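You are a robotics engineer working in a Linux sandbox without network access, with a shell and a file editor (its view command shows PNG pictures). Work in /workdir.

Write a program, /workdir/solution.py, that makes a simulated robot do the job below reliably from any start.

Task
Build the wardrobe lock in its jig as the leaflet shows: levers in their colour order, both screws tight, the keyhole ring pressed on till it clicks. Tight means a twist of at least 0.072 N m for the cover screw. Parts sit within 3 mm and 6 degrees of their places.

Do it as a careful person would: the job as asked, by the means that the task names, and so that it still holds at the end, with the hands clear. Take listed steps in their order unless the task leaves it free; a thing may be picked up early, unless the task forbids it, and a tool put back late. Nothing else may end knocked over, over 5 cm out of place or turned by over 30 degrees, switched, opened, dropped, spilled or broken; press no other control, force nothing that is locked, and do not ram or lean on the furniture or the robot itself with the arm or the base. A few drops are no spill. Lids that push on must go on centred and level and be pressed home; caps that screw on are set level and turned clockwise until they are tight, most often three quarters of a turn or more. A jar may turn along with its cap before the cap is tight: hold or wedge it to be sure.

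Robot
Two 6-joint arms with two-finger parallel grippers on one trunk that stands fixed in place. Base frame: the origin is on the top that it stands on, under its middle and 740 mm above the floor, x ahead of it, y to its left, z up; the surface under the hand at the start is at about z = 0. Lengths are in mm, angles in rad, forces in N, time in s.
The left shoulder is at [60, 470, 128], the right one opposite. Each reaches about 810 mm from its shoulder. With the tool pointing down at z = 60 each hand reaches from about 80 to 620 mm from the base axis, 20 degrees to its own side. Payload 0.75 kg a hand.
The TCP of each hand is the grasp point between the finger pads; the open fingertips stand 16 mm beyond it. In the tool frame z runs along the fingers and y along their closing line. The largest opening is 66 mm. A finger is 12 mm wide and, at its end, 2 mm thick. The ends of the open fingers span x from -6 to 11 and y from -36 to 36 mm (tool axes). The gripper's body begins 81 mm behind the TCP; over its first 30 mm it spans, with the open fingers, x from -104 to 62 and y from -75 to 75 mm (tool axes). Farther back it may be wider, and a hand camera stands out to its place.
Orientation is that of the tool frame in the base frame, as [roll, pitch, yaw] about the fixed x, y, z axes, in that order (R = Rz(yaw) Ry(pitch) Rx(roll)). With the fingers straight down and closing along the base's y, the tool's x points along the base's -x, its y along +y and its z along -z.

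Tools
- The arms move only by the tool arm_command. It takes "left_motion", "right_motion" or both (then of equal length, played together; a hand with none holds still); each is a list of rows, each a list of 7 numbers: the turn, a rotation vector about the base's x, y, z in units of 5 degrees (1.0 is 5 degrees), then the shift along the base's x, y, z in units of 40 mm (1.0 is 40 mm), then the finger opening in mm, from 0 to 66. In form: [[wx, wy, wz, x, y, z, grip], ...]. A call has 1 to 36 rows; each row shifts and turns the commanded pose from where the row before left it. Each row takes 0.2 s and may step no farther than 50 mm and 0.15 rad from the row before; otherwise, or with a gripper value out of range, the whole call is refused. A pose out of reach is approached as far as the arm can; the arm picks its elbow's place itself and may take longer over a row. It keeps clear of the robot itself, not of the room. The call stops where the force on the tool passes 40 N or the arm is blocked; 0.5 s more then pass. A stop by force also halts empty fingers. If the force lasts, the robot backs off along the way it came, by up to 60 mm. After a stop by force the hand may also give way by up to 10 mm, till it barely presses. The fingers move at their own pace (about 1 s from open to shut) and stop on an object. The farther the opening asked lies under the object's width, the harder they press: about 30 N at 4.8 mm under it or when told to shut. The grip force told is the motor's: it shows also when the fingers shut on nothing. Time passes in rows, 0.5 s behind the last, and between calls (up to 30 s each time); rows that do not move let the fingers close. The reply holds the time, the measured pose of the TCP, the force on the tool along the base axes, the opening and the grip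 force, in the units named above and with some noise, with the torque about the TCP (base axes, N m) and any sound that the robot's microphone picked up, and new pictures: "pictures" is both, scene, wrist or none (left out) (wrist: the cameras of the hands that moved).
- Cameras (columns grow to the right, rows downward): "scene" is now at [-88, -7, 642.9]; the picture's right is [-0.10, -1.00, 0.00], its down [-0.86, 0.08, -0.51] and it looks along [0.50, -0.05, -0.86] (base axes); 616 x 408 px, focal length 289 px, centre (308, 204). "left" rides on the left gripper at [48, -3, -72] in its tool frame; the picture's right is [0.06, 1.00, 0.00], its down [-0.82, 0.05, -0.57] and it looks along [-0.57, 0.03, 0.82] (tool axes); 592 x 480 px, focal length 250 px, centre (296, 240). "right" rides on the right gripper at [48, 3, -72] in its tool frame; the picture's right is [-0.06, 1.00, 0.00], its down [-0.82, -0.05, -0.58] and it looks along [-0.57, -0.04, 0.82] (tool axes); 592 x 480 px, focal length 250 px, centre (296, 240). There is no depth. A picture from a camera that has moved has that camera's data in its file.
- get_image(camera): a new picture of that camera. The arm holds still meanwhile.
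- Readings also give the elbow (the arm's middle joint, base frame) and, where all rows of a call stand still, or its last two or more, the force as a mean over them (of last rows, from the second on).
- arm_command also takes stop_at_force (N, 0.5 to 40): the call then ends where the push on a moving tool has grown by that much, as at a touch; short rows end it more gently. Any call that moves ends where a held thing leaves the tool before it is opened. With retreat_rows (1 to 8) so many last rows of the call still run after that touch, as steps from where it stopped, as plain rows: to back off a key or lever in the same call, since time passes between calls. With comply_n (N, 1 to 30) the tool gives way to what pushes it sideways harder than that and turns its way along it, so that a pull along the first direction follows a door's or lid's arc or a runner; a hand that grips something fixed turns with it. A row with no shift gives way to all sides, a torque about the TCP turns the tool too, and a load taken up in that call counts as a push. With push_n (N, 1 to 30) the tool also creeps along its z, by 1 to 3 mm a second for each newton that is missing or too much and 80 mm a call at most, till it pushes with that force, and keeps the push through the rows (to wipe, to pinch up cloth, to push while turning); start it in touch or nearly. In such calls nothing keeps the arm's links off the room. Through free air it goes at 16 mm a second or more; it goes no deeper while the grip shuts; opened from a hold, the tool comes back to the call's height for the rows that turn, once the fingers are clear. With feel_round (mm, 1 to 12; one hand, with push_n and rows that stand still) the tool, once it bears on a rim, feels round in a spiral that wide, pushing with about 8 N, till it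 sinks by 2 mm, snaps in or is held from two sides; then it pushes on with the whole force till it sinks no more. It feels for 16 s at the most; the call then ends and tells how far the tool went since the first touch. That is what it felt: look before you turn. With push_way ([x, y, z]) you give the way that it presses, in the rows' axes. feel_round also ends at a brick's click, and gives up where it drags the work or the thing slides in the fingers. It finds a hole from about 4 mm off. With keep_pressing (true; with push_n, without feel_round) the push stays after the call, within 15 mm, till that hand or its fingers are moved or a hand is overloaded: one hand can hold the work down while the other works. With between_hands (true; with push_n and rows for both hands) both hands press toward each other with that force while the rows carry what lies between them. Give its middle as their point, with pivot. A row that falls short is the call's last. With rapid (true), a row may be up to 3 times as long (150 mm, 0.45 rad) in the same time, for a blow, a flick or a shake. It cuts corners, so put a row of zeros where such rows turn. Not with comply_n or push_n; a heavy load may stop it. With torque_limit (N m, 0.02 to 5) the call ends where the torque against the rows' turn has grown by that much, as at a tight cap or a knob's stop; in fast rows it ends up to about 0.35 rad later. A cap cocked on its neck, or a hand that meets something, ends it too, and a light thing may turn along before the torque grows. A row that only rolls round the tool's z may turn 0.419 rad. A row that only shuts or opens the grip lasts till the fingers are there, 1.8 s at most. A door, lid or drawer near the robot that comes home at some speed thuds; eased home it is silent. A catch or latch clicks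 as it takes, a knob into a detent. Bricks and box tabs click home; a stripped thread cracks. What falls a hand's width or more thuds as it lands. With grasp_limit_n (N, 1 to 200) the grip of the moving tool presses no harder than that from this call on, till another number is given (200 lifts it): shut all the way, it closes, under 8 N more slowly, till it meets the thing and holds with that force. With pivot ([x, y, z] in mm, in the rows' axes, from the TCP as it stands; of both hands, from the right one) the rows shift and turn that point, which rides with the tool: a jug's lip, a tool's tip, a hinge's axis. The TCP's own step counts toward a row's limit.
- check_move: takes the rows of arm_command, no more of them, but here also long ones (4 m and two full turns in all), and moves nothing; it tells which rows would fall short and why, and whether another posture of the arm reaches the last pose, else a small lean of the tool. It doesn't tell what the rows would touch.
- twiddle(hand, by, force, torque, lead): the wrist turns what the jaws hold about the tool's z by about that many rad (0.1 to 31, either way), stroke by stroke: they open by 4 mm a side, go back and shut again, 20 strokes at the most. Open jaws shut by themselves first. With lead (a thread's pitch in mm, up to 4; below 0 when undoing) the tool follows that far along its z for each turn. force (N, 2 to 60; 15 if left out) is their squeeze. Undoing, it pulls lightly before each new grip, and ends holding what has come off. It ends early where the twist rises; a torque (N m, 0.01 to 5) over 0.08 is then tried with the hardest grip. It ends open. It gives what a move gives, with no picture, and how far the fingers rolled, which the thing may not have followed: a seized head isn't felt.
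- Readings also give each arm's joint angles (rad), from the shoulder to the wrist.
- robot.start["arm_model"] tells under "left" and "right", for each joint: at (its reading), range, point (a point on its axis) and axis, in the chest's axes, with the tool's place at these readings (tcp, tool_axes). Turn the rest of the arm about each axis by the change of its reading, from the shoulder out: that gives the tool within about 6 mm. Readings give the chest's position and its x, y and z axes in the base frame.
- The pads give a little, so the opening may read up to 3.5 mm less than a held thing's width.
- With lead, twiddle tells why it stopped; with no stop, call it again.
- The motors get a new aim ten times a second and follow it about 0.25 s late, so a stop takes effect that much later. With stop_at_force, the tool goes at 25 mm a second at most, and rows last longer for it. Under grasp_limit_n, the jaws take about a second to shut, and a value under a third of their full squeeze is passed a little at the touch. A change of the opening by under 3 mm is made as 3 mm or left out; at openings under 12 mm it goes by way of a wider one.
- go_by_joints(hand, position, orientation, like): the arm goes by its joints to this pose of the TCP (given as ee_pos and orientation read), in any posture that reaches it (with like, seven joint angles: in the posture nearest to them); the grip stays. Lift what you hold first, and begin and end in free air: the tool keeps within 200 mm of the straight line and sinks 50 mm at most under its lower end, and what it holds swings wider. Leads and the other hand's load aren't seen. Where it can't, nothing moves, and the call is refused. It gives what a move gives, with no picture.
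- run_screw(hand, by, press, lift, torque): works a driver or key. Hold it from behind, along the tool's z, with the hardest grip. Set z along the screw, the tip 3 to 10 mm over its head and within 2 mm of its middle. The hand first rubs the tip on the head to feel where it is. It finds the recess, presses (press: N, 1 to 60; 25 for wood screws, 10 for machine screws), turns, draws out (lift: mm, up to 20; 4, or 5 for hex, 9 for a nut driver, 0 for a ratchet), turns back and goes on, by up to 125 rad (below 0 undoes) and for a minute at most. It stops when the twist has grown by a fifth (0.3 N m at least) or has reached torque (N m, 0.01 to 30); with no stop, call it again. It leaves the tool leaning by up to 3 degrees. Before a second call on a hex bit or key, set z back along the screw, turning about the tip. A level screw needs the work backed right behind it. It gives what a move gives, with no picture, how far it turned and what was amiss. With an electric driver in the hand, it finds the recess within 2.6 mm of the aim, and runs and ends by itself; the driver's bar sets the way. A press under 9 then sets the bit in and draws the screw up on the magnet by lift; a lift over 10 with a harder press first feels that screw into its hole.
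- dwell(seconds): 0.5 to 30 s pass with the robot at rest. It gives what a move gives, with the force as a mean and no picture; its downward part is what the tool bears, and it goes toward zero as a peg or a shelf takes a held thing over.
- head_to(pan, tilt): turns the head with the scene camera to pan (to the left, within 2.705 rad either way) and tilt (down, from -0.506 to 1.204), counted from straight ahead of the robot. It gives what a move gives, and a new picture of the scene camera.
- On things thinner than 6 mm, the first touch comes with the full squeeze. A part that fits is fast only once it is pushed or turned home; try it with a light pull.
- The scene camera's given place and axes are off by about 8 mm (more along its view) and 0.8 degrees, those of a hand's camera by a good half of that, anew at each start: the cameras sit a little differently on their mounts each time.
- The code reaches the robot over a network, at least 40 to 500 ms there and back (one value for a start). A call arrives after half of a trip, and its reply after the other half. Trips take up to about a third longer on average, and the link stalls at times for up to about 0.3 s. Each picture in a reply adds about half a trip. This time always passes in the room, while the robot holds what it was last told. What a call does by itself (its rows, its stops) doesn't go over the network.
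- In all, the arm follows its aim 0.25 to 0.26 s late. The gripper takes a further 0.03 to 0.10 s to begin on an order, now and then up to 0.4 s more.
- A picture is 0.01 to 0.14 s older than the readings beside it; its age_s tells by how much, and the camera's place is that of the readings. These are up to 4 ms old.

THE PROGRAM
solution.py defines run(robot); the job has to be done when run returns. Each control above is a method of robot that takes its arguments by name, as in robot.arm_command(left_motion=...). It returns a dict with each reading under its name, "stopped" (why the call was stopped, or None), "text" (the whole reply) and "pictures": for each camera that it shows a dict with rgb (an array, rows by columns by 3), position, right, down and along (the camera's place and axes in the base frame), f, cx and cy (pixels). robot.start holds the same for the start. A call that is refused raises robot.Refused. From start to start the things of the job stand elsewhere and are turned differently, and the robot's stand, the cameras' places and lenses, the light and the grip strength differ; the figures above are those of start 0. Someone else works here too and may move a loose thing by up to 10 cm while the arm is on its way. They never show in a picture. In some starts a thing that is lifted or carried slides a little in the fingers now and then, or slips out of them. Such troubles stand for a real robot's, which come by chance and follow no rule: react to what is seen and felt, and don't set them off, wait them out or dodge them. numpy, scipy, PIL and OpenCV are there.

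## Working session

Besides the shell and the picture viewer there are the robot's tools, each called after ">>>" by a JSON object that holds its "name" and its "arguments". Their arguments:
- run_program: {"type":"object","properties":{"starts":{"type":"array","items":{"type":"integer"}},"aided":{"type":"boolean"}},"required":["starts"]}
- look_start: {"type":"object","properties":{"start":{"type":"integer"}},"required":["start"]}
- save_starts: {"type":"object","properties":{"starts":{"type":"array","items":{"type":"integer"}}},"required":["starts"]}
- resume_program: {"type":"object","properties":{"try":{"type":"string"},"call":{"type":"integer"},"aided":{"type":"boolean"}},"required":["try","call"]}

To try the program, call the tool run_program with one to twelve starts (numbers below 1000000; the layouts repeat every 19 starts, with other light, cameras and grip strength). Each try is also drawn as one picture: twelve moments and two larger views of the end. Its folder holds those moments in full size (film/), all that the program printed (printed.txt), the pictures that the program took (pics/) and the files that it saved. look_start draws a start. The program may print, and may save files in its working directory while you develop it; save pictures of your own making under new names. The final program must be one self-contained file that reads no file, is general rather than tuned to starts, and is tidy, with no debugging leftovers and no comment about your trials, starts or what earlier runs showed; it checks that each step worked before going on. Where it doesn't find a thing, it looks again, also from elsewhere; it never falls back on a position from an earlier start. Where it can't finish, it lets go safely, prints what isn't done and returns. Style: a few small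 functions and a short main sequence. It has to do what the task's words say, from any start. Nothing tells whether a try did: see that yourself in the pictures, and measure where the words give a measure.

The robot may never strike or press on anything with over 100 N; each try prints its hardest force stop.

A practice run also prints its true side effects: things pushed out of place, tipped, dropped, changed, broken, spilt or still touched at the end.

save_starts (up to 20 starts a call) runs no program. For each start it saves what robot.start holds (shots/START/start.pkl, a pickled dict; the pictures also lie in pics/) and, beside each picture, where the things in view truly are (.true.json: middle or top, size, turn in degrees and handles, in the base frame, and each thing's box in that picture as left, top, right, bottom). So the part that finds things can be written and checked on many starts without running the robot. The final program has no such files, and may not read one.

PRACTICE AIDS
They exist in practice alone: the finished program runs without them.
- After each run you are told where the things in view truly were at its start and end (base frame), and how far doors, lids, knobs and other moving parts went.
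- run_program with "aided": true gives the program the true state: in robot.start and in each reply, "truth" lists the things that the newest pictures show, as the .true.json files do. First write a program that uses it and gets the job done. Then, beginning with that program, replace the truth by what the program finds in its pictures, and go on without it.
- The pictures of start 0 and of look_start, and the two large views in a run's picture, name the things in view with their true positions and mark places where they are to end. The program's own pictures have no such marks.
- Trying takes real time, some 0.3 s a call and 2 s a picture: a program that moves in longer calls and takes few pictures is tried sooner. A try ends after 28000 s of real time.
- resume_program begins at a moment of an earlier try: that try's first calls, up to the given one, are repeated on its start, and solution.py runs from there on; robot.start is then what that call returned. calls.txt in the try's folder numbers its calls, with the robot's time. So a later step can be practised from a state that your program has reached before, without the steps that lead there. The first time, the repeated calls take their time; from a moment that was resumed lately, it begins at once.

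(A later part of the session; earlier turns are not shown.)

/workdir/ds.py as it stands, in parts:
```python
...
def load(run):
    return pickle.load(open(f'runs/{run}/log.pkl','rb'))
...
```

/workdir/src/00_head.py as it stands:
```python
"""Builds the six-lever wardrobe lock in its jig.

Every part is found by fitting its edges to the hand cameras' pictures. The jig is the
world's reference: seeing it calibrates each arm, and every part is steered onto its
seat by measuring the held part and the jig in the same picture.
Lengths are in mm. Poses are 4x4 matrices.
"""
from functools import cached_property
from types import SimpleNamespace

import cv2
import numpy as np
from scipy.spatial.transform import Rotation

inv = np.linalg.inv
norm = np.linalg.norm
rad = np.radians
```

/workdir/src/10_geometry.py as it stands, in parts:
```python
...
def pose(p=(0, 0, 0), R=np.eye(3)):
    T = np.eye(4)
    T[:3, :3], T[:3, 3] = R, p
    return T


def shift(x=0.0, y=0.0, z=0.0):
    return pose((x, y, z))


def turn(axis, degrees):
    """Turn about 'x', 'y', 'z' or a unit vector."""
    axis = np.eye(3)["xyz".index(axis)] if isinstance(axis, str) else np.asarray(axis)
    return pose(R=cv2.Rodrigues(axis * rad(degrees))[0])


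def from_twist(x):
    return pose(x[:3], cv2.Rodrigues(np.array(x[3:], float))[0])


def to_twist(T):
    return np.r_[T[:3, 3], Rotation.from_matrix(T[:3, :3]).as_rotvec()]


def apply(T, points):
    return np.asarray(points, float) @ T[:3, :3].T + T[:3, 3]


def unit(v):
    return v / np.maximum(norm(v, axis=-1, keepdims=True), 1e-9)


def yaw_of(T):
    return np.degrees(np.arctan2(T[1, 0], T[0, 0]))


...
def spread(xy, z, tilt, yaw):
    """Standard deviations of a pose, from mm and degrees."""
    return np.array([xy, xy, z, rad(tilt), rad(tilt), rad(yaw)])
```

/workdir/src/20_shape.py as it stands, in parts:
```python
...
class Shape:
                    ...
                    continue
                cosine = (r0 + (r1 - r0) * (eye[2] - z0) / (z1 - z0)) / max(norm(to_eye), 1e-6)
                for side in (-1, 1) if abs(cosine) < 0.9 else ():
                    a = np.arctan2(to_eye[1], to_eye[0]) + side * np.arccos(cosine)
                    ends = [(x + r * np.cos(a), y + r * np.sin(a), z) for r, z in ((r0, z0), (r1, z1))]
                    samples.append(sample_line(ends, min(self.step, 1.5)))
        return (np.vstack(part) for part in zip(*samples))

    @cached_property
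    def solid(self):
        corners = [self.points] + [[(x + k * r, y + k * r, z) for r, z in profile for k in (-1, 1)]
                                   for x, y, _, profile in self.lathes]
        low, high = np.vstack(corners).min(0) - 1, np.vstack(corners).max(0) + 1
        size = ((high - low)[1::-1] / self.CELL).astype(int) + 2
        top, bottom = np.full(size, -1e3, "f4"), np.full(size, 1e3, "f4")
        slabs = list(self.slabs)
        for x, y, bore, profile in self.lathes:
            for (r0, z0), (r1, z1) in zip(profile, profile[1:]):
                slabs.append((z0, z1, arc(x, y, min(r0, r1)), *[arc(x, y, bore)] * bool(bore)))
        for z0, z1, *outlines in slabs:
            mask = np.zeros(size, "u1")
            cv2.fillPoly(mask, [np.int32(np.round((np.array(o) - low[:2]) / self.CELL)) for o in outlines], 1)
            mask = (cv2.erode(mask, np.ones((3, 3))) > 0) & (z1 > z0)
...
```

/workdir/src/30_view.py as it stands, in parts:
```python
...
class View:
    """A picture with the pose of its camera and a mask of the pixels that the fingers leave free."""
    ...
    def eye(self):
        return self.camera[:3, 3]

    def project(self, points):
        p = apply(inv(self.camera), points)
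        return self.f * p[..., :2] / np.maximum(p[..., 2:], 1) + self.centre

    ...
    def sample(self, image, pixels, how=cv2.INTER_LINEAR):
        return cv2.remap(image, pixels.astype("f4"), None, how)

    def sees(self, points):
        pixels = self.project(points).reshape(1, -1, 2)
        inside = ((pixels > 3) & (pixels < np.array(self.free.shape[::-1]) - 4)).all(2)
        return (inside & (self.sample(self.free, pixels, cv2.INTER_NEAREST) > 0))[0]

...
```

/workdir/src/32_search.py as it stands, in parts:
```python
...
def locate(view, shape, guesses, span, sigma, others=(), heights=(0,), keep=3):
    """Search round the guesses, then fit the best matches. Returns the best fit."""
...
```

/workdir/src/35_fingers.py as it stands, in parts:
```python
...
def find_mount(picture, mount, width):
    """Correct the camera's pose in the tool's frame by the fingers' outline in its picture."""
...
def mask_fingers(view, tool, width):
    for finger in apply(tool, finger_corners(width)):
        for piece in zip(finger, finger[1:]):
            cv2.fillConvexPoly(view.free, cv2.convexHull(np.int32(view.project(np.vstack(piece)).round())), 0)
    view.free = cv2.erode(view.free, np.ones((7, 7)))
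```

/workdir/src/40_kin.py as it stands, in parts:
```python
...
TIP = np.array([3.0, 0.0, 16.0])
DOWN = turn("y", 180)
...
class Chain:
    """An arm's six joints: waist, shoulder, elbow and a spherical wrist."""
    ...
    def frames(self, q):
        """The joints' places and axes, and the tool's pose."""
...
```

View /workdir/v/a.png

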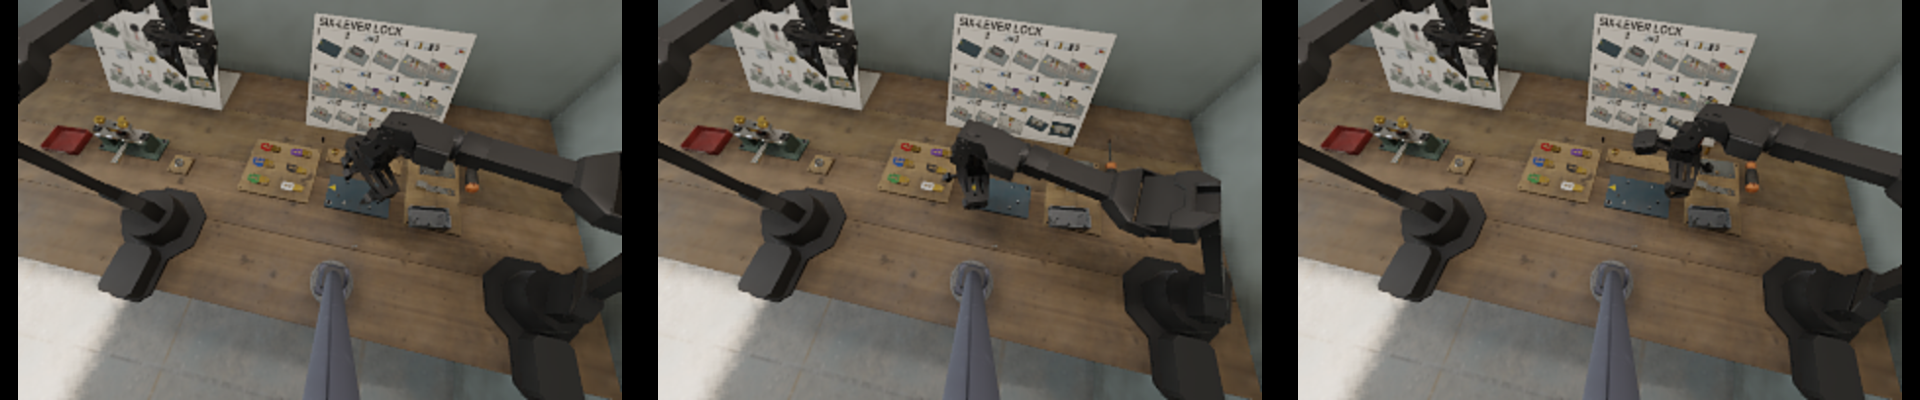

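```bash
cd /workdir && sed -i 's/^JOINTS = .*\n//; /^JOINTS = /d; s/^TIP = .*/TIP = np.array([3.3, 0.0, 16.0])/' src/40_kin.py && sed -i 's/^from scipy.spatial.transform import Rotation/from scipy.optimize import least_squares\nfrom scipy.spatial.transform import Rotation/' src/00_head.py && cat > src/45_arm.py <<'E'


# ---------------------------------------------------------------- the arms

LOW = np.array([-0.9, -0.3, 0.5, -1.4, 0.3, -2.93])
HIGH = np.array([2.3, 1.12, 2.9, 1.4, 2.05, 2.93])
WIND_UP = np.array([0.012, 0, 0, 0.015, 0, 0.015])  # loads the joints that hardly turn on the way down
SLACK = np.array([0.005, 0.028, 0.018, 0.008, 0.011, 0.008])  # what friction swallows when a joint turns back
OPEN = 66


def within_reach(q):
    return bool((q > LOW).all() and (q < HIGH).all())


def raised(T, z):
    return shift(z=z) @ T


class Arm:
    """One arm. Joint angles are as the motors read them; poses are true ones, once calibrated."""

    def __init__(self, robot, hand):
        self.robot, self.hand, self.reply = robot, hand, robot.start
        self.chain, self.offsets, self.opening = Chain(robot.start, hand), np.zeros(6), OPEN
        self.aim = self.read
        self.mount = inv(self.tool) @ View(robot.start["pictures"][hand]).camera
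        self.home = self.joints(shift(380, -420 * self.chain.sense, 230) @ DOWN)

    @property
    def read(self):
        R = Rotation.from_euler("xyz", self.reply[self.hand + "_orientation"]).as_matrix()
        return self.chain.joints(pose(self.reply[self.hand + "_ee_pos"], R))

    @property
    def tool(self):
        return self.tool_at(self.read)

    @property
    def width(self):
        return self.reply[self.hand + "_width"]

    def tool_at(self, q):
        return self.chain.tool(q + self.offsets)

    def joints(self, T):
        return self.chain.joints(T) - self.offsets

    def rows(self, q, count=None):
        """Rows that take the aim to the joint angles q."""
        def steps(n):
            poses = [self.chain.tool(between) for between in np.linspace(self.aim, q, n + 1)]
            return np.array([np.r_[to_twist(b @ inv(a))[3:] / rad(5), (b - a)[:3, 3] / 40]
                             for a, b in zip(poses, poses[1:])])
        longest = norm(steps(6).reshape(6, 2, 3), axis=2).max(0)
        rows = steps(max(count or 1, int(6 * (longest / (1.55, 0.9)).max()) + 1))
        self.aim = np.array(q)
        return [[*row, self.opening] for row in rows.tolist()]

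    def rest(self, count=1):
        return [[0.0] * 6 + [self.opening]] * count

    def send(self, rows, **options):
        """Play the rows. False if they were cut short; the aim is then where the arm stands."""
        for first in range(0, len(rows), 36):
            self.reply = self.robot.arm_command(**{self.hand + "_motion": rows[first:first + 36]}, **options)
            if self.reply["stopped"] or "out of reach" in self.reply["text"]:
                self.aim = self.read
                return False
        return True

    def use(self, tool, **options):
        """Call one of the robot's own routines, which leave the aim where the arm stands."""
        self.reply = getattr(self.robot, tool)(hand=self.hand, **options)
        self.aim = self.read
        return self.reply

    def grip(self, opening):
        self.opening = float(np.clip(opening, 0, OPEN))
        self.send(self.rest(2))

    def look(self):
        self.picture = self.robot.get_image(camera=self.hand)["pictures"][self.hand]
        return self.view()

    def view(self):
        view = View(self.picture, self.tool @ self.mount)
        mask_fingers(view, self.tool, self.width)
        return view

    def descent(self, T, rise):
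        """Rows that come down on T from above, with every joint loaded the way it will go on."""
        top, middle, end = (self.joints(raised(T, z)) for z in (rise, 0.55 * rise, 0))
        wound = top + WIND_UP * np.where(middle > end - 1e-6, 1, -1)
        return self.rows(wound, 2) + self.rest() + self.rows(middle, 2) + self.rows(end, 4)

    def settle(self, T, point=TIP, tolerance=0.5, rise=32):
        """Come down on T again and again until the point (in the tool's frame) is on its place."""
        for attempt in range(10):
            if not self.send(self.descent(T, rise)):
                return False
            miss = apply(self.tool, point) - apply(T, point)
            if norm(miss[:2]) < tolerance * (1 + 0.1 * attempt) and -2 < miss[2] < 4:
                break
            self.aim += (self.read - self.aim) * max(1 / (attempt + 1.4), 0.35)
        return True

    def lower(self, T, overrun=8):
        """Go straight down to T, pressing lightly if need be. Returns the height that is left."""
        below = 0
        rows = self.rows(self.joints(T), int((self.tool[2, 3] - T[2, 3]) / 4) + 1)
        while self.send(rows) and below < overrun and (left := self.tool[2, 3] - T[2, 3]) > 0.8:
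            below += np.clip(left, 1.5, 4)
            rows = self.rows(self.joints(raised(T, -below)))
        return self.tool[2, 3] - T[2, 3]

    def lift(self, height=32):
        """Go straight up, taking up the joints' slack first."""
        start, tool = self.read, self.tool
        way = self.joints(raised(tool, 10)) - start
        lead = self.aim - start + SLACK * np.tanh(way / 0.003)
        rows = []
        for z in np.linspace(0, height, 5):
            rows += self.rows(np.clip(self.joints(raised(tool, z)) + lead, LOW - 0.1, HIGH + 0.08))
        return self.send(rows)
E
cat > src/50_bench.py <<'E'


# ---------------------------------------------------------------- the bench and the ways over it

TRAVEL_HEIGHT = 105
JIG_TOP = 10.5
# Balls round the hand in the tool's frame: x, y, z, radius.
BODY = np.array([(-86, 0, -99, 24), (-86, 0, -125, 24), (-50, 0, -110, 28), (46, 0, -80, 20), (0, 0, -112, 32),
                 (0, 58, -99, 22), (0, -58, -99, 22), (0, 0, -150, 40), (0, 0, -200, 45),
                 (0, 35, -50, 26), (0, -35, -50, 26), (3, 30, 5, 10), (3, -30, 5, 10)])


class Bench:
    """What is known of the workplace."""

    def __init__(self, robot):
        self.robot, self.arms = robot, [Arm(robot, hand) for hand in ("right", "left")]
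        self.jig, self.views, self.parts = None, [], []
        self.leaflets = np.array([(1e4, 0.0)])  # points along the feet of the leaflets, which lean back

    def room(self, arm, q):
        """How far the arm stays from the leaflets, the mast, its own stand and the things on the table."""
        places, _, tool = arm.chain.frames(q + arm.offsets)
        x, y, z = np.vstack([apply(tool, BODY[:, :3]), np.linspace(places[3], places[2], 4)]).T
        radius = np.r_[BODY[:, 3], [40] * 4]
        ahead = (self.leaflets[:, :1] + 0.35 * z - x).clip(0) * 0.94
        leaflet = np.sqrt(ahead ** 2 + (self.leaflets[:, 1:] - y) ** 2 + (z - 270).clip(0) ** 2).min(0)
        mast = np.hypot(x, y) - np.where(z < 75, 45, 25)
        stand = np.maximum(np.hypot(x - places[0, 0], y - places[0, 1]) - 100, z - 170)
        table = np.where(np.r_[BODY[:, 2] < -60, [True] * 4], z - 22, 1e3)
        return (np.min([leaflet, mast, stand, table], 0) - radius).min()

    def aloft(self, arm, q):
        """Joint angles over q with the fingertips at the height of travel."""
        tool = arm.tool_at(q)
        tool = raised(tool, max(0, TRAVEL_HEIGHT - apply(tool, TIP)[2]))
        inward = unit((arm.chain.shoulder - tool[:3, 3]) * (1, 1, 0))
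        for step in (0, 10, -10, 20, -20, 35, -35, 50, -50):
            if within_reach(above := arm.joints(pose(step * inward) @ tool)):
                return above
        return np.clip(arm.joints(tool), LOW, HIGH)

    def way(self, arm, q):
        """Joint waypoints to q at the height of travel, round the leaflets and the mast."""
        start, end = self.aloft(arm, arm.aim), self.aloft(arm, q)
        inner = arm.joints(shift(270, -200 * arm.chain.sense, 170) @ DOWN)
        middle = self.aloft(arm, (start + end) / 2)
        corners = [np.r_[inner[:5], roll] for roll in (start[5], end[5])]
        enough = min(25, self.room(arm, start) - 3, self.room(arm, end) - 3)
        for via in ([middle], corners[:1], corners[1:], corners):
            way = [start, *via, end]
            if all(self.room(arm, between) > enough for a, b in zip(way, way[1:]) for between in np.linspace(a, b, 9)):
                break
        return way

    def clear(self, but=None):
        """Send the arms home, all but one."""
        for arm in self.arms:
            if arm is not but and np.abs(arm.aim - arm.home).max() > 0.15:
                arm.send(sum((arm.rows(q) for q in self.way(arm, arm.home)), []))

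    def go(self, arm, T):
        """Travel to T and come down on it. False if the move was cut short."""
        self.clear(but=arm)
        top = arm.joints(raised(T, 32))
        near = norm(arm.tool[:2, 3] - T[:2, 3]) < 12 and np.abs(top - arm.aim)[3:].max() < 0.25
        rows = sum((arm.rows(q) for q in ([] if near else self.way(arm, top))), [])
        if not arm.send(rows + arm.descent(T, 32) + arm.rest()):
            return False
        arm.aim = arm.read
        return True

    def strain(self, arm, T, rise=32):
        """A cost for working at T: infinite if the arm cannot, high if it is cramped there."""
        low, high = arm.joints(T), arm.joints(raised(T, rise))
        if not (within_reach(low) and within_reach(high)):
            return np.inf
        room = self.room(arm, low)
        stretch = max(0, 0.95 - high[2]) ** 2 * 8 + max(0, -0.1 - high[1]) * 6 + 0.03 * low[5] ** 2
        return np.inf if room < 0 else stretch + 6 * np.exp(-room / 10)

    def viewpoints(self, arm, target, distance):
        """Tool poses that show the target clear of the fingers, each with a cost."""
        ray = arm.mount[:3, :3] @ unit(np.array([0, -0.42, 1]))
        for yaw in range(-180, 180, 15):
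            for pitch in (-25, -11, 5, 20, 35):
                T = turn("z", yaw) @ turn("y", -pitch) @ DOWN
                T[:3, 3] = target - T[:3, :3] @ (arm.mount[:3, 3] + ray * distance)
                if apply(T, TIP)[2] > 62 and np.isfinite(cost := self.strain(arm, T)):
                    yield cost + 4 * (1 + T[2, :3] @ ray), T
E
cat > src/55_calibrate.py <<'E'


# ---------------------------------------------------------------- getting to know the bench

class Unfinished(Exception):
    """The job cannot be taken further."""


def read_scene(bench):
    """Find the jig's middle and the leaflets' feet in a picture from the head."""
    for pan, tilt in ((0, 1.0), (0.3, 0.9), (-0.3, 1.1)):
        view = View(bench.robot.head_to(pan=pan, tilt=tilt)["pictures"]["scene"])
        grid = np.stack(np.meshgrid(np.arange(0, 720, 3), np.arange(-480, 480, 3), [0], indexing="ij"), -1)[:, :, 0]
        tint = view.sample(view.tint, view.project(grid))
        warmth = tint[..., 0] - np.median(tint[..., 0])
        blue = (warmth < -0.6) & (tint[..., 2] < np.median(tint[..., 2]) + 0.1)
        share = cv2.blur(blue.astype("f4"), (45, 33)) * (grid[..., 0] < 450) * (np.abs(grid[..., 1]) < 300)
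        if share.max() > 0.4:
            middle = grid[share > 0.85 * share.max()].mean(0)
            pale = (warmth < -0.25) & (grid[..., 0] > middle[0] + 110)
            pale = cv2.morphologyEx(pale.astype("u1"), cv2.MORPH_CLOSE, np.ones((3, 3)))
            pale = cv2.morphologyEx(pale, cv2.MORPH_OPEN, np.ones((9, 51)))
            feet = grid[pale.argmax(0), np.arange(grid.shape[1]), :2][pale.any(0)]
            bench.leaflets = np.vstack([bench.leaflets, feet[::4]])
            return shift(*middle[:2], JIG_TOP)
    raise Unfinished("the jig was not found")


def adjust(bench, sightings, guess):
    """Fit the jig's pose and each arm's joint offsets and camera mount to the sightings of the jig."""
    about = pose(TIP)
    sigma = np.r_[spread(30, 0.3, 0.05, 8), np.tile(np.r_[0.015, 0.012, 0.012, [0.04] * 3, spread(0.3, 0.3, 0.2, 0.2)], 2)]

    def assume(x):
        x = x * sigma
        bench.jig = guess @ from_twist(x[:6])
        for arm, own in zip(bench.arms, x[6:].reshape(2, 12)):
            arm.offsets, arm.mount = own[:6], about @ from_twist(own[6:]) @ inv(about) @ arm.mount_by_fingers

    def misfit(x):
        assume(x)
        return np.concatenate([weight @ to_twist(inv(bench.jig) @ arm.tool_at(q) @ arm.mount @ seen)
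                               for arm, q, seen, weight in sightings] + [x])

    assume(least_squares(misfit, np.zeros(len(sigma)), loss="soft_l1", f_scale=2, ftol=1e-3).x)


def sight_jig(bench, view, first):
    """The jig's fit in the view. An arm's first sighting is sought widely."""
    fit = locate(view, JIG, [bench.jig @ turn("z", a) for a in (-2, 0, 2)], 16, spread(8, 8, 3, 3), heights=(-6, 0, 6))
    if first:
        turned = [bench.jig @ turn("z", a) for a in range(0, 360, 5)]
        fit = locate(view, JIG, turned, 60, spread(12, 12, 5, 5), keep=6)
    for _ in range(3 if first else fit.score < 0.7):
        leaning = [fit.T @ turn("x", a) @ turn("y", b) for a in (-4, 0, 4) for b in (-4, 0, 4)]
        fit = max(fit, locate(view, JIG, leaning, 16, spread(8, 8, 3, 3), heights=(-8, 0, 8)), key=lambda f: f.score)
    return fit


def calibrate(bench):
    """Look at the jig from several sides with each hand. This places the jig and corrects the arms."""
    rough = bench.jig = read_scene(bench)
    sightings, guess = [], None
    for arm in bench.arms:
        arm.mount_by_fingers = arm.mount
    for arm in bench.arms:
        nominal, mounts, taken, good = arm.mount, [], [], 0
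        choices = [c for d in (185, 230) for c in bench.viewpoints(arm, bench.jig[:3, 3], d) if c[0] < 2.5]
        while good < 6:
            if len(taken) == 12 or not choices:
                raise Unfinished(f"the {arm.hand} hand's camera could not make out the jig")
            def novelty(choice):
                q = arm.joints(choice[1])
                return min([norm((q - other) * (3, 2, 2, 2.5, 2.5, 1)) for other in taken], default=0) - 0.4 * choice[0]
            bench.go(arm, max(choices, key=novelty)[1])
            taken.append(arm.read)
            arm.look()
            mounts.append(find_mount(arm.picture, nominal, arm.width))
            arm.mount = arm.mount_by_fingers = max(mounts, key=lambda mount: mount[1])[0]
            view = arm.view()
            fit = sight_jig(bench, view, first=good == 0)
            if fit.score > 0.58 and fit.count > 100:
                covariance = inv(fit.information + 1e-3 * np.eye(6)) + np.diag(spread(0.15, 0.15, 0.05, 0.05) ** 2)
                sightings.append((arm, arm.read, inv(view.camera) @ fit.T, np.linalg.cholesky(inv(covariance)).T))
                guess = shift(*fit.T[:2, 3], JIG_TOP) @ turn("z", yaw_of(fit.T)) if guess is None else guess
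                adjust(bench, sightings, guess)
                good += 1
    bench.leaflets += (bench.jig - rough)[:2, 3].clip(-20, 20)


def survey(bench, distance=300):
    """Take pictures until the whole table in front of the robot has been seen."""
    spots = np.stack(np.meshgrid(np.arange(0, 560, 20), np.arange(-340, 370, 20), [0]), -1).reshape(-1, 3)
    before_leaflet = spots[:, 0] < bench.leaflets[np.abs(bench.leaflets[:, 1] - spots[:, 1:2]).argmin(1), 0]
    spots = spots[before_leaflet & (norm(spots, axis=1) > 70)]
    for arm in bench.arms:
        bench.clear(but=arm)
        arm.grip(OPEN)
        own = spots[spots[:, 1] * arm.chain.sense < 15]
        probe, choices = arm.view(), []
        for target in own[np.random.default_rng(len(bench.views)).choice(len(own), 14)]:
            for cost, T in sorted(bench.viewpoints(arm, target, distance), key=lambda choice: choice[0])[:12]:
                probe.camera = T @ arm.mount
                seen = probe.sees(own) & (norm(own - probe.eye, axis=1) < 1.3 * min(distance, probe.eye[2]))
                choices.append((seen, T))
        unseen = np.ones(len(own), bool)
        for _ in range(8):
            seen, T = max(choices, key=lambda choice: (choice[0] & unseen).sum())
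            if (seen & unseen).sum() < 3:
                break
            bench.go(arm, T)
            bench.views.append(arm.look())
            unseen &= ~seen
E
python - <<'E'
s=open('/workdir/src/30_view.py').read()
s=s.replace('''    def project(self, points):''','''    @cached_property
    def tint(self):
        """Each pixel's warmth (red over blue), greenness and brightness, as logarithms."""
        r, g, b = np.moveaxis(np.log(cv2.GaussianBlur(self.rgb.astype("f4"), (0, 0), 0.8) + 0.06 * self.level + 1), 2, 0)
        return np.dstack([r - b, 2 * g - r - b, (r + g + b) / 3]).astype("f4")

    def project(self, points):''')
open('/workdir/src/30_view.py','w').write(s)
E
cat > t.py <<'E'
exec(open('dev.py').read())
class R: pass
o=[]
for s in range(19):
    st=pickle.load(open(f'shots/{s}/start.pkl','rb')); r=R(); r.start=st; r.head_to=lambda **k:st
    b=Bench(r)
    try: J=read_scene(b)
    except Unfinished as e: print(s,e); continue
    print(s,J[:2,3],b.leaflets[1:,0].min() if len(b.leaflets)>1 else None)
    v=View(st['pictures']['scene']); im=v.rgb.copy()
    for u,w in v.project(np.c_[np.vstack([b.leaflets[1:],J[None,:2,3]]),np.zeros(len(b.leaflets))]): cv2.circle(im,(int(u),int(w)),2,(255,0,0),-1)
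    o.append(im[:300,60:560])
grid(o[:12],4)
t=time.time(); print(len(list(b.viewpoints(b.arms[0],J[:3,3],185))),time.time()-t)
E
python t.py
```

```text
0 the jig was not found
1 [223.51  15.72] 417.0
2 the jig was not found
3 the jig was not found
4 the jig was not found
5 [271.59 -25.51] 462.0
6 the jig was not found
7 the jig was not found
8 the jig was not found
9 [249.97 -29.39] 465.0
10 [328.13  23.92] 549.0
11 the jig was not found
12 [309.47 -80.1 ] 528.0
13 the jig was not found
14 the jig was not found
15 the jig was not found
16 [316.97 -70.4 ] 534.0
17 [ 286.42 -132.93] 495.0
18 [280.67  14.11] 393.0
73 0.022052288055419922
```

View /workdir/v/a.png

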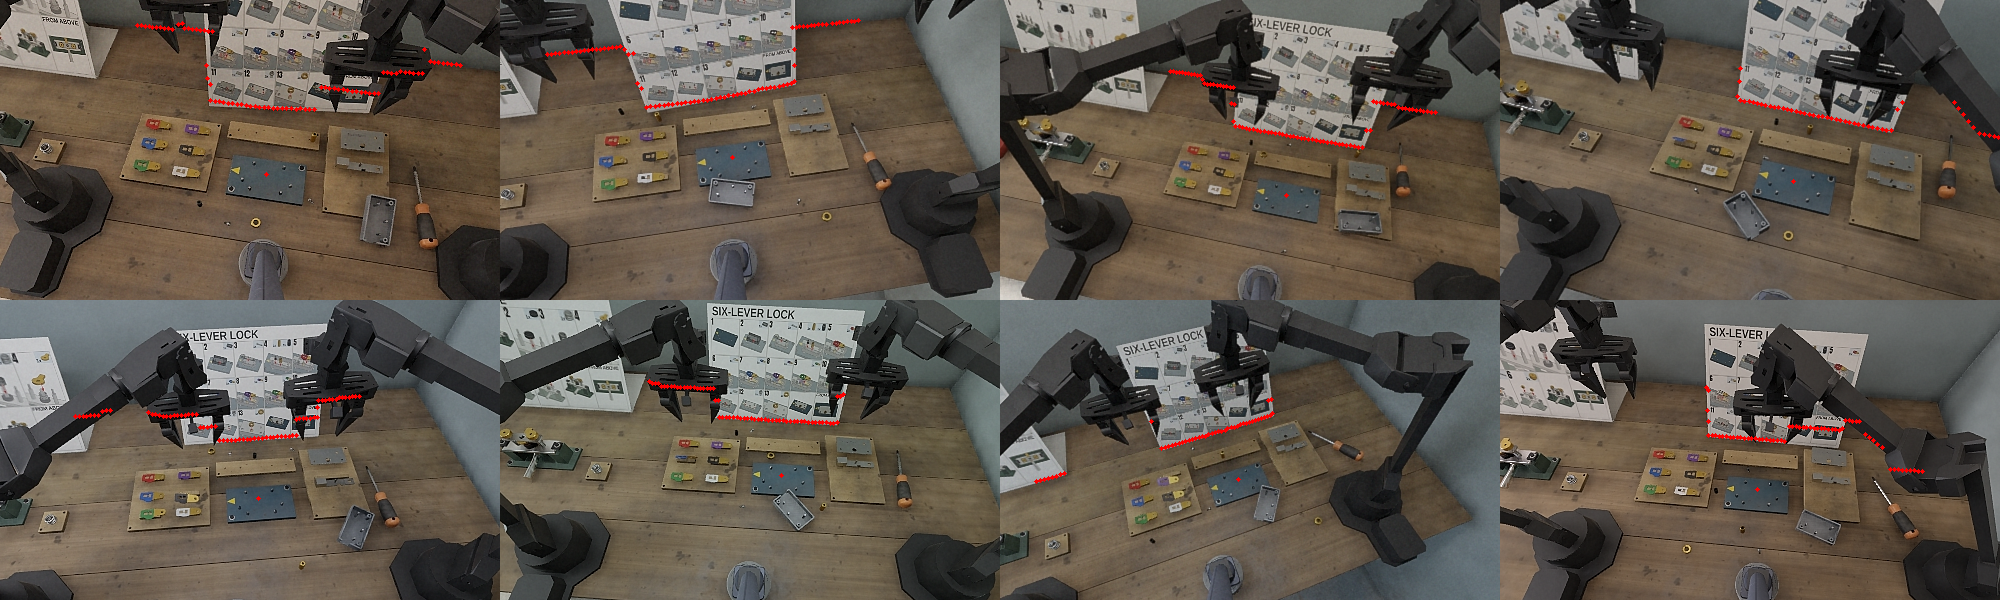

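```bash
cd /workdir && cat >> dev.py <<'E'
JIGS={0:(300,-80),1:(200,20),2:(250,-80),3:(250,-30),4:(200,20),5:(250,-30),6:(250,-30),7:(250,-30),8:(250,-130),9:(250,-30),10:(300,20),11:(300,20),12:(300,-80),13:(200,20),14:(200,20),15:(250,20),16:(300,-80),17:(250,-130),18:(250,20)}
E
python - <<'E'
s=open('/workdir/src/55_calibrate.py').read()
a=s.index('        tint = view.sample(view.tint'); b=s.index('            pale = cv2.morphologyEx(pale.astype')
s=s[:a]+'''        warmth = view.sample(view.tint, view.project(grid))[..., 0]
        near = (grid[..., 0] < 450) & (np.abs(grid[..., 1]) < 300)
        warmth -= np.percentile(warmth[near], 60)
        blue = cv2.blur(-warmth.clip(-1, 0), (53, 31)) * near
        if blue.max() > 0.4:
            middle = grid[blue > 0.95 * blue.max()].mean(0)
            pale = (warmth < -0.22) & (grid[..., 0] > middle[0] + 110)
'''+s[b:]
s=s.replace("print","print")
open('/workdir/src/55_calibrate.py','w').write(s)
E
cat > t.py <<'E'
exec(open('dev.py').read())
class R: pass
for s in range(19):
    st=pickle.load(open(f'shots/{s}/start.pkl','rb')); r=R(); r.start=st; r.head_to=lambda **k:st
    b=Bench(r); v=View(st['pictures']['scene'])
    grid_=np.stack(np.meshgrid(np.arange(0,450,3),np.arange(-300,300,3),[0],indexing='ij'),-1)[:,:,0]
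    t=v.sample(v.tint,v.project(grid_)); w=np.percentile(t[...,0],60); j=np.median(t[norm(grid_[...,:2]-JIGS[s],axis=2)<35],0)
    try: J=read_scene(b)
    except Unfinished as e: print(s,e); continue
    print(s,J[:2,3]-JIGS[s],b.leaflets[1:,0].min()-JIGS[s][0] if len(b.leaflets)>1 else None,'wood %.2f'%w,j-np.median(t.reshape(-1,3),0))
E
python t.py
```

```text
0 [19.37 -2.93] 249.0 wood 0.30 [-0.55  0.03 -0.17]
1 [12.12 -7.53] 217.0 wood 0.52 [-0.62  0.01 -0.01]
2 [ 10.77 -15.43] 248.0 wood 0.38 [-0.58  0.03 -0.07]
3 [16.94 -3.77] 251.0 wood 0.25 [-0.55  0.02 -0.06]
4 [5.22 4.94] 202.0 wood 0.30 [-0.56  0.02 -0.01]
5 [9.98 5.58] 209.0 wood 0.37 [-0.6   0.02 -0.05]
6 [  3.37 -13.85] 233.0 wood 0.37 [-0.54  0.02 -0.07]
7 [11.89 -7.29] 248.0 wood 0.33 [-0.58  0.04 -0.17]
8 [15.4  13.51] 248.0 wood 0.37 [-0.55  0.02 -0.08]
9 [-10.86  -3.79] 212.0 wood 0.47 [-0.65  0.03 -0.08]
10 [17.89 -1.29] 246.0 wood 0.36 [-0.59  0.03 -0.09]
11 [ 6.32 -7.76] 228.0 wood 0.40 [-0.58  0.03 -0.14]
12 [-1.99 -3.7 ] 225.0 wood 0.30 [-0.62  0.05 -0.22]
13 [1.58 8.42] 229.0 wood 0.20 [-0.61  0.02 -0.04]
14 [-5.81  8.96] 106.0 wood 0.36 [-0.62  0.03 -0.01]
15 [10.01 -7.9 ] 236.0 wood 0.39 [-0.53  0.02 -0.1 ]
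16 [6.47 4.31] 231.0 wood 0.32 [-0.6   0.04 -0.1 ]
17 [24.34  1.48] 242.0 wood 0.34 [-0.56  0.02 -0.11]
18 [17.44 -7.32] 128.0 wood 0.45 [-0.62  0.02 -0.11]
```

```bash
cd /workdir && df -h . | tail -1 && du -sh runs && cat > hooks.py <<'E'


# ---- development hooks
import pickle, time, traceback
np.set_printoptions(precision=2, suppress=True, linewidth=170)
LOG = dict(looks=[], truth={}, notes=[])
CALLS = [0]
class Spy:
    def __init__(s, robot): s._r = robot; s.start = robot.start; s.Refused = robot.Refused; s.note(robot.start)
    def note(s, r):
        for t in r.get('truth') or []:
            key = t['name'] + (str(np.round(np.array(t['centre'][:2]) / 8)) if t['name'] == 'cover screw' else '')
            LOG['truth'].setdefault(key, t)
    def __getattr__(s, name):
        def call(**k):
            r = getattr(s._r, name)(**k); CALLS[0] += 1; s.note(r); LOG['last'] = {a: b for a, b in r.items() if a != 'pictures'}
            if r.get('truth'): LOG['now'] = r['truth']
            if r['stopped'] or 'out of reach' in r['text']: print('   !!', CALLS[0], name, r['stopped'], [l for l in r['text'].split('\n') if 'out of reach' in l])
            for l in r['text'].split('\n'):
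                if l.startswith(('sound', 'heard')) or 'microphone' in l: print('   ))', CALLS[0], l)
            return r
        return call
_look = Arm.look
def look(self):
    v = _look(self)
    LOG['looks'].append(dict(h=self.hand, call=CALLS[0], jpg=cv2.imencode('.png', self.picture['rgb'])[1], f=self.picture['f'], camera=v.camera, tool=self.tool, width=self.width,
                             truth=self.robot._r and LOG.get('now')))
    v.index = len(LOG['looks']) - 1
    return v
Arm.look = look
_run = run
def run(robot):
    t = time.process_time()
    try: _run(Spy(robot))
    except Exception: traceback.print_exc(); print(traceback.format_exc())
    print('cpu %.0f' % (time.process_time() - t), 'looks', len(LOG['looks']), 'calls', CALLS[0])
    pickle.dump(LOG, open('log.pkl', 'wb'))
E
cat > exp.py <<'E'
def run(robot):
    bench=Bench(robot); bench.clear()
    calibrate(bench)
    print('jig',bench.jig[:3,3],yaw_of(bench.jig),[a.offsets*1e3 for a in bench.arms],'looks',len(LOG['looks']))
    LOG['ncal']=len(LOG['looks'])
    survey(bench)
    LOG.update(jig=bench.jig,leaflets=bench.leaflets,cal=[(a.offsets,a.mount) for a in bench.arms])
    # near looks at everything
    LOG['nsurvey']=len(LOG['looks']); LOG['near']=[]
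    for n,t in list(LOG['truth'].items()):
        if not any(k in n for k in ('lock lever','lock case','lock bolt','lock cover','barrel','sleeve','cover screw','keyhole')): continue
        ch=[(c,a,T) for a in bench.arms for c,T in bench.viewpoints(a,np.array(t['centre']),160)]
        if not ch: print('no view',n); continue
        c,a,T=min(ch,key=lambda x:x[0]+(0 if x[1] is LOG.get('arm') else .3)); LOG['arm']=a
        bench.go(a,T); a.look(); LOG['near'].append((n,len(LOG['looks'])-1,c))
        if n in ('lock case','lock cover','red lock lever','keyhole ring'):
            T=a.tool
            if not within_reach(a.joints(raised(T,40))): continue
            a.settle(T); p0=apply(a.tool,TIP); u=unit((p0-a.chain.shoulder)*[1,1,0]); start=a.read; way=a.joints(raised(a.tool,10))-start; lead=a.aim-start+SLACK*np.tanh(way/.003); tool=a.tool; o=[]
            for z in (0,4,8,12,20):
                a.send(a.rows(a.joints(raised(tool,z))+lead)); d=apply(a.tool,TIP)-p0; o.append([d@u,np.cross(u,d)[2],d[2]])
            print('lift r=%.0f'%norm((p0-a.chain.shoulder)[:2]),np.array(o).round(1).tolist(),(a.read-a.aim+lead-SLACK*np.tanh(way/.003))*1e3,way*1e3)
    LOG.pop('arm')
    bench.clear()
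E
cat > build.sh <<'E'
#!/bin/bash
# build.sh [extra files...]
cd /workdir; cat src/*.py "$@" > solution.py; python -c "import ast;ast.parse(open('/workdir/solution.py').read())"; wc -l solution.py
E
chmod +x build.sh; ./build.sh exp.py hooks.py
```

```text
/dev/vda        252G  1.8G   80G   3% /
346M	runs
899 solution.py
```

>>> {"name": "run_program", "arguments": {"starts": [11,17], "aided": true}}

```text
start 11: the program ran to its end; ended at 26 s after 8 calls; force stops 0; side effects: none; picture: runs/011_start11/film.png
truly, at the start (base frame, mm): lock case middle [268.0, -181.0, 27.0], turned -146.0 degrees; lock bolt middle [363.0, -189.0, 31.0], turned -90.0 degrees; guide sleeve middle [488.0, 88.0, 9.0], turned -96.0 degrees; key barrel middle [203.0, 160.0, 14.0], turned 97.0 degrees; red lock lever middle [406.0, 311.0, 23.0], turned -92.0 degrees; white lock lever middle [282.0, 208.0, 23.0], turned -90.0 degrees; blue lock lever middle [347.0, 309.0, 23.0], turned -84.0 degrees; purple lock lever middle [401.0, 203.0, 23.0], turned -91.0 degrees; green lock lever middle [280.0, 308.0, 23.0], turned -90.0 degrees; black lock lever middle [341.0, 208.0, 23.0], turned -90.0 degrees; lock cover middle [429.0, -193.0, 23.0], turned -91.0 degrees; cover screw middle [492.0, 256.0, 4.0], turned -82.0 degrees; keyhole ring middle [508.0, -236.0, 4.0], turned -108.0 degrees; lock leaflet middle [629.0, 31.0, 133.0], turned -90.0 degrees; cross screwdriver middle [251.0, -364.0, 15.0], turned 7.0 degrees; new spring middle [293.0, 560.0, 20.0], turned -90.0 degrees
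truly, at the end (base frame, mm): lock case middle [268.0, -181.0, 27.0], turned -146.0 degrees; lock bolt middle [363.0, -189.0, 31.0], turned -90.0 degrees; guide sleeve middle [488.0, 88.0, 9.0], turned -96.0 degrees; key barrel middle [203.0, 160.0, 14.0], turned 97.0 degrees; red lock lever middle [406.0, 311.0, 23.0], turned -92.0 degrees; white lock lever middle [282.0, 208.0, 23.0], turned -90.0 degrees; blue lock lever middle [347.0, 309.0, 23.0], turned -84.0 degrees; purple lock lever middle [401.0, 203.0, 23.0], turned -91.0 degrees; green lock lever middle [280.0, 308.0, 23.0], turned -90.0 degrees; black lock lever middle [341.0, 208.0, 23.0], turned -90.0 degrees; lock cover middle [429.0, -193.0, 23.0], turned -91.0 degrees; cover screw middle [492.0, 256.0, 4.0], turned -82.0 degrees; new spring middle [293.0, 560.0, 20.0], turned -90.0 degrees; lock leaflet middle [629.0, 31.0, 133.0], turned -90.0 degrees; bridge plate middle [333.0, 740.0, 92.0], turned -90.0 degrees; cross screwdriver middle [251.0, -364.0, 15.0], turned 7.0 degrees
Traceback (most recent call last):
  File "solution.py", line 896, in run
    try: _run(Spy(robot))
         ~~~~^^^^^^^^^^^^
  File "solution.py", line 841, in run
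    calibrate(bench)
    ~~~~~~~~~^^^^^^^
  File "solution.py", line 806, in calibrate
    fit = sight_jig(bench, view, first=good == 0)
  File "solution.py", line 779, in sight_jig
    for _ in range(3 if first else fit.score < 0.7):
             ~~~~~^^^^^^^^^^^^^^^^^^^^^^^^^^^^^^^^^
TypeError: 'numpy.bool' object cannot be interpreted as an integer
Traceback (most recent call last):
  File "solution.py", line 896, in run
    try: _run(Spy(robot))
         ~~~~^^^^^^^^^^^^
  File "solution.py", line 841, in run
    calibrate(bench)
    ~~~~~~~~~^^^^^^^
  File "solution.py", line 806, in calibrate
    fit = sight_jig(bench, view, first=good == 0)
  File "solution.py", line 779, in sight_jig
    for _ in range(3 if first else fit.score < 0.7):
             ~~~~~^^^^^^^^^^^^^^^^^^^^^^^^^^^^^^^^^
TypeError: 'numpy.bool' object cannot be interpreted as an integer

cpu 3 looks 2 calls 8

start 17: the program ran to its end; ended at 24 s after 7 calls; force stops 0; side effects: none; picture: runs/011_start17/film.png
truly, at the start (base frame, mm): lock case middle [152.0, -184.0, 21.0], turned -35.0 degrees; lock bolt middle [313.0, -339.0, 31.0], turned -90.0 degrees; key barrel middle [367.0, -115.0, 23.0], turned 102.0 degrees; red lock lever middle [351.0, 158.0, 23.0], turned -90.0 degrees; white lock lever middle [232.0, 58.0, 23.0], turned -90.0 degrees; blue lock lever middle [290.0, 158.0, 23.0], turned -90.0 degrees; purple lock lever middle [334.0, 74.0, 18.0], turned -96.0 degrees; green lock lever middle [230.0, 158.0, 23.0], turned -90.0 degrees; black lock lever middle [276.0, 71.0, 18.0], turned -92.0 degrees; lock cover middle [380.0, -341.0, 23.0], turned -91.0 degrees; keyhole ring middle [54.0, -306.0, 4.0], turned 72.0 degrees; lock leaflet middle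 [573.0, -136.0, 133.0], turned -89.0 degrees; new spring middle [243.0, 410.0, 20.0], turned -90.0 degrees; cross screwdriver middle [284.0, -487.0, 15.0], turned 32.0 degrees
truly, at the end (base frame, mm): lock case middle [152.0, -184.0, 21.0], turned -35.0 degrees; lock bolt middle [313.0, -339.0, 31.0], turned -90.0 degrees; key barrel middle [367.0, -115.0, 23.0], turned 102.0 degrees; red lock lever middle [351.0, 158.0, 23.0], turned -90.0 degrees; white lock lever middle [232.0, 58.0, 23.0], turned -90.0 degrees; blue lock lever middle [290.0, 158.0, 23.0], turned -90.0 degrees; purple lock lever middle [334.0, 74.0, 18.0], turned -96.0 degrees; green lock lever middle [230.0, 158.0, 23.0], turned -90.0 degrees; black lock lever middle [276.0, 71.0, 18.0], turned -92.0 degrees; cover screw middle [204.0, -16.0, 4.0], turned 103.0 degrees; keyhole ring middle [54.0, -306.0, 4.0], turned 72.0 degrees; bridge plate middle [283.0, 590.0, 92.0], turned -90.0 degrees; latch tongue middle [293.0, 590.0, 87.0], turned -90.0 degrees; new spring middle [243.0, 410.0, 20.0], turned -90.0 degrees; handle leaflet middle [581.0, 590.0, 133.0], turned -90.0 degrees; lock leaflet middle [573.0, -136.0, 133.0], turned -89.0 degrees
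Traceback (most recent call last):
  File "solution.py", line 896, in run
    try: _run(Spy(robot))
         ~~~~^^^^^^^^^^^^
  File "solution.py", line 841, in run
    calibrate(bench)
    ~~~~~~~~~^^^^^^^
  File "solution.py", line 806, in calibrate
    fit = sight_jig(bench, view, first=good == 0)
  File "solution.py", line 779, in sight_jig
    for _ in range(3 if first else fit.score < 0.7):
             ~~~~~^^^^^^^^^^^^^^^^^^^^^^^^^^^^^^^^^
TypeError: 'numpy.bool' object cannot be interpreted as an integer
Traceback (most recent call last):
  File "solution.py", line 896, in run
    try: _run(Spy(robot))
         ~~~~^^^^^^^^^^^^
  File "solution.py", line 841, in run
    calibrate(bench)
    ~~~~~~~~~^^^^^^^
  File "solution.py", line 806, in calibrate
    fit = sight_jig(bench, view, first=good == 0)
  File "solution.py", line 779, in sight_jig
    for _ in range(3 if first else fit.score < 0.7):
             ~~~~~^^^^^^^^^^^^^^^^^^^^^^^^^^^^^^^^^
TypeError: 'numpy.bool' object cannot be interpreted as an integer

cpu 3 looks 2 calls 7
```

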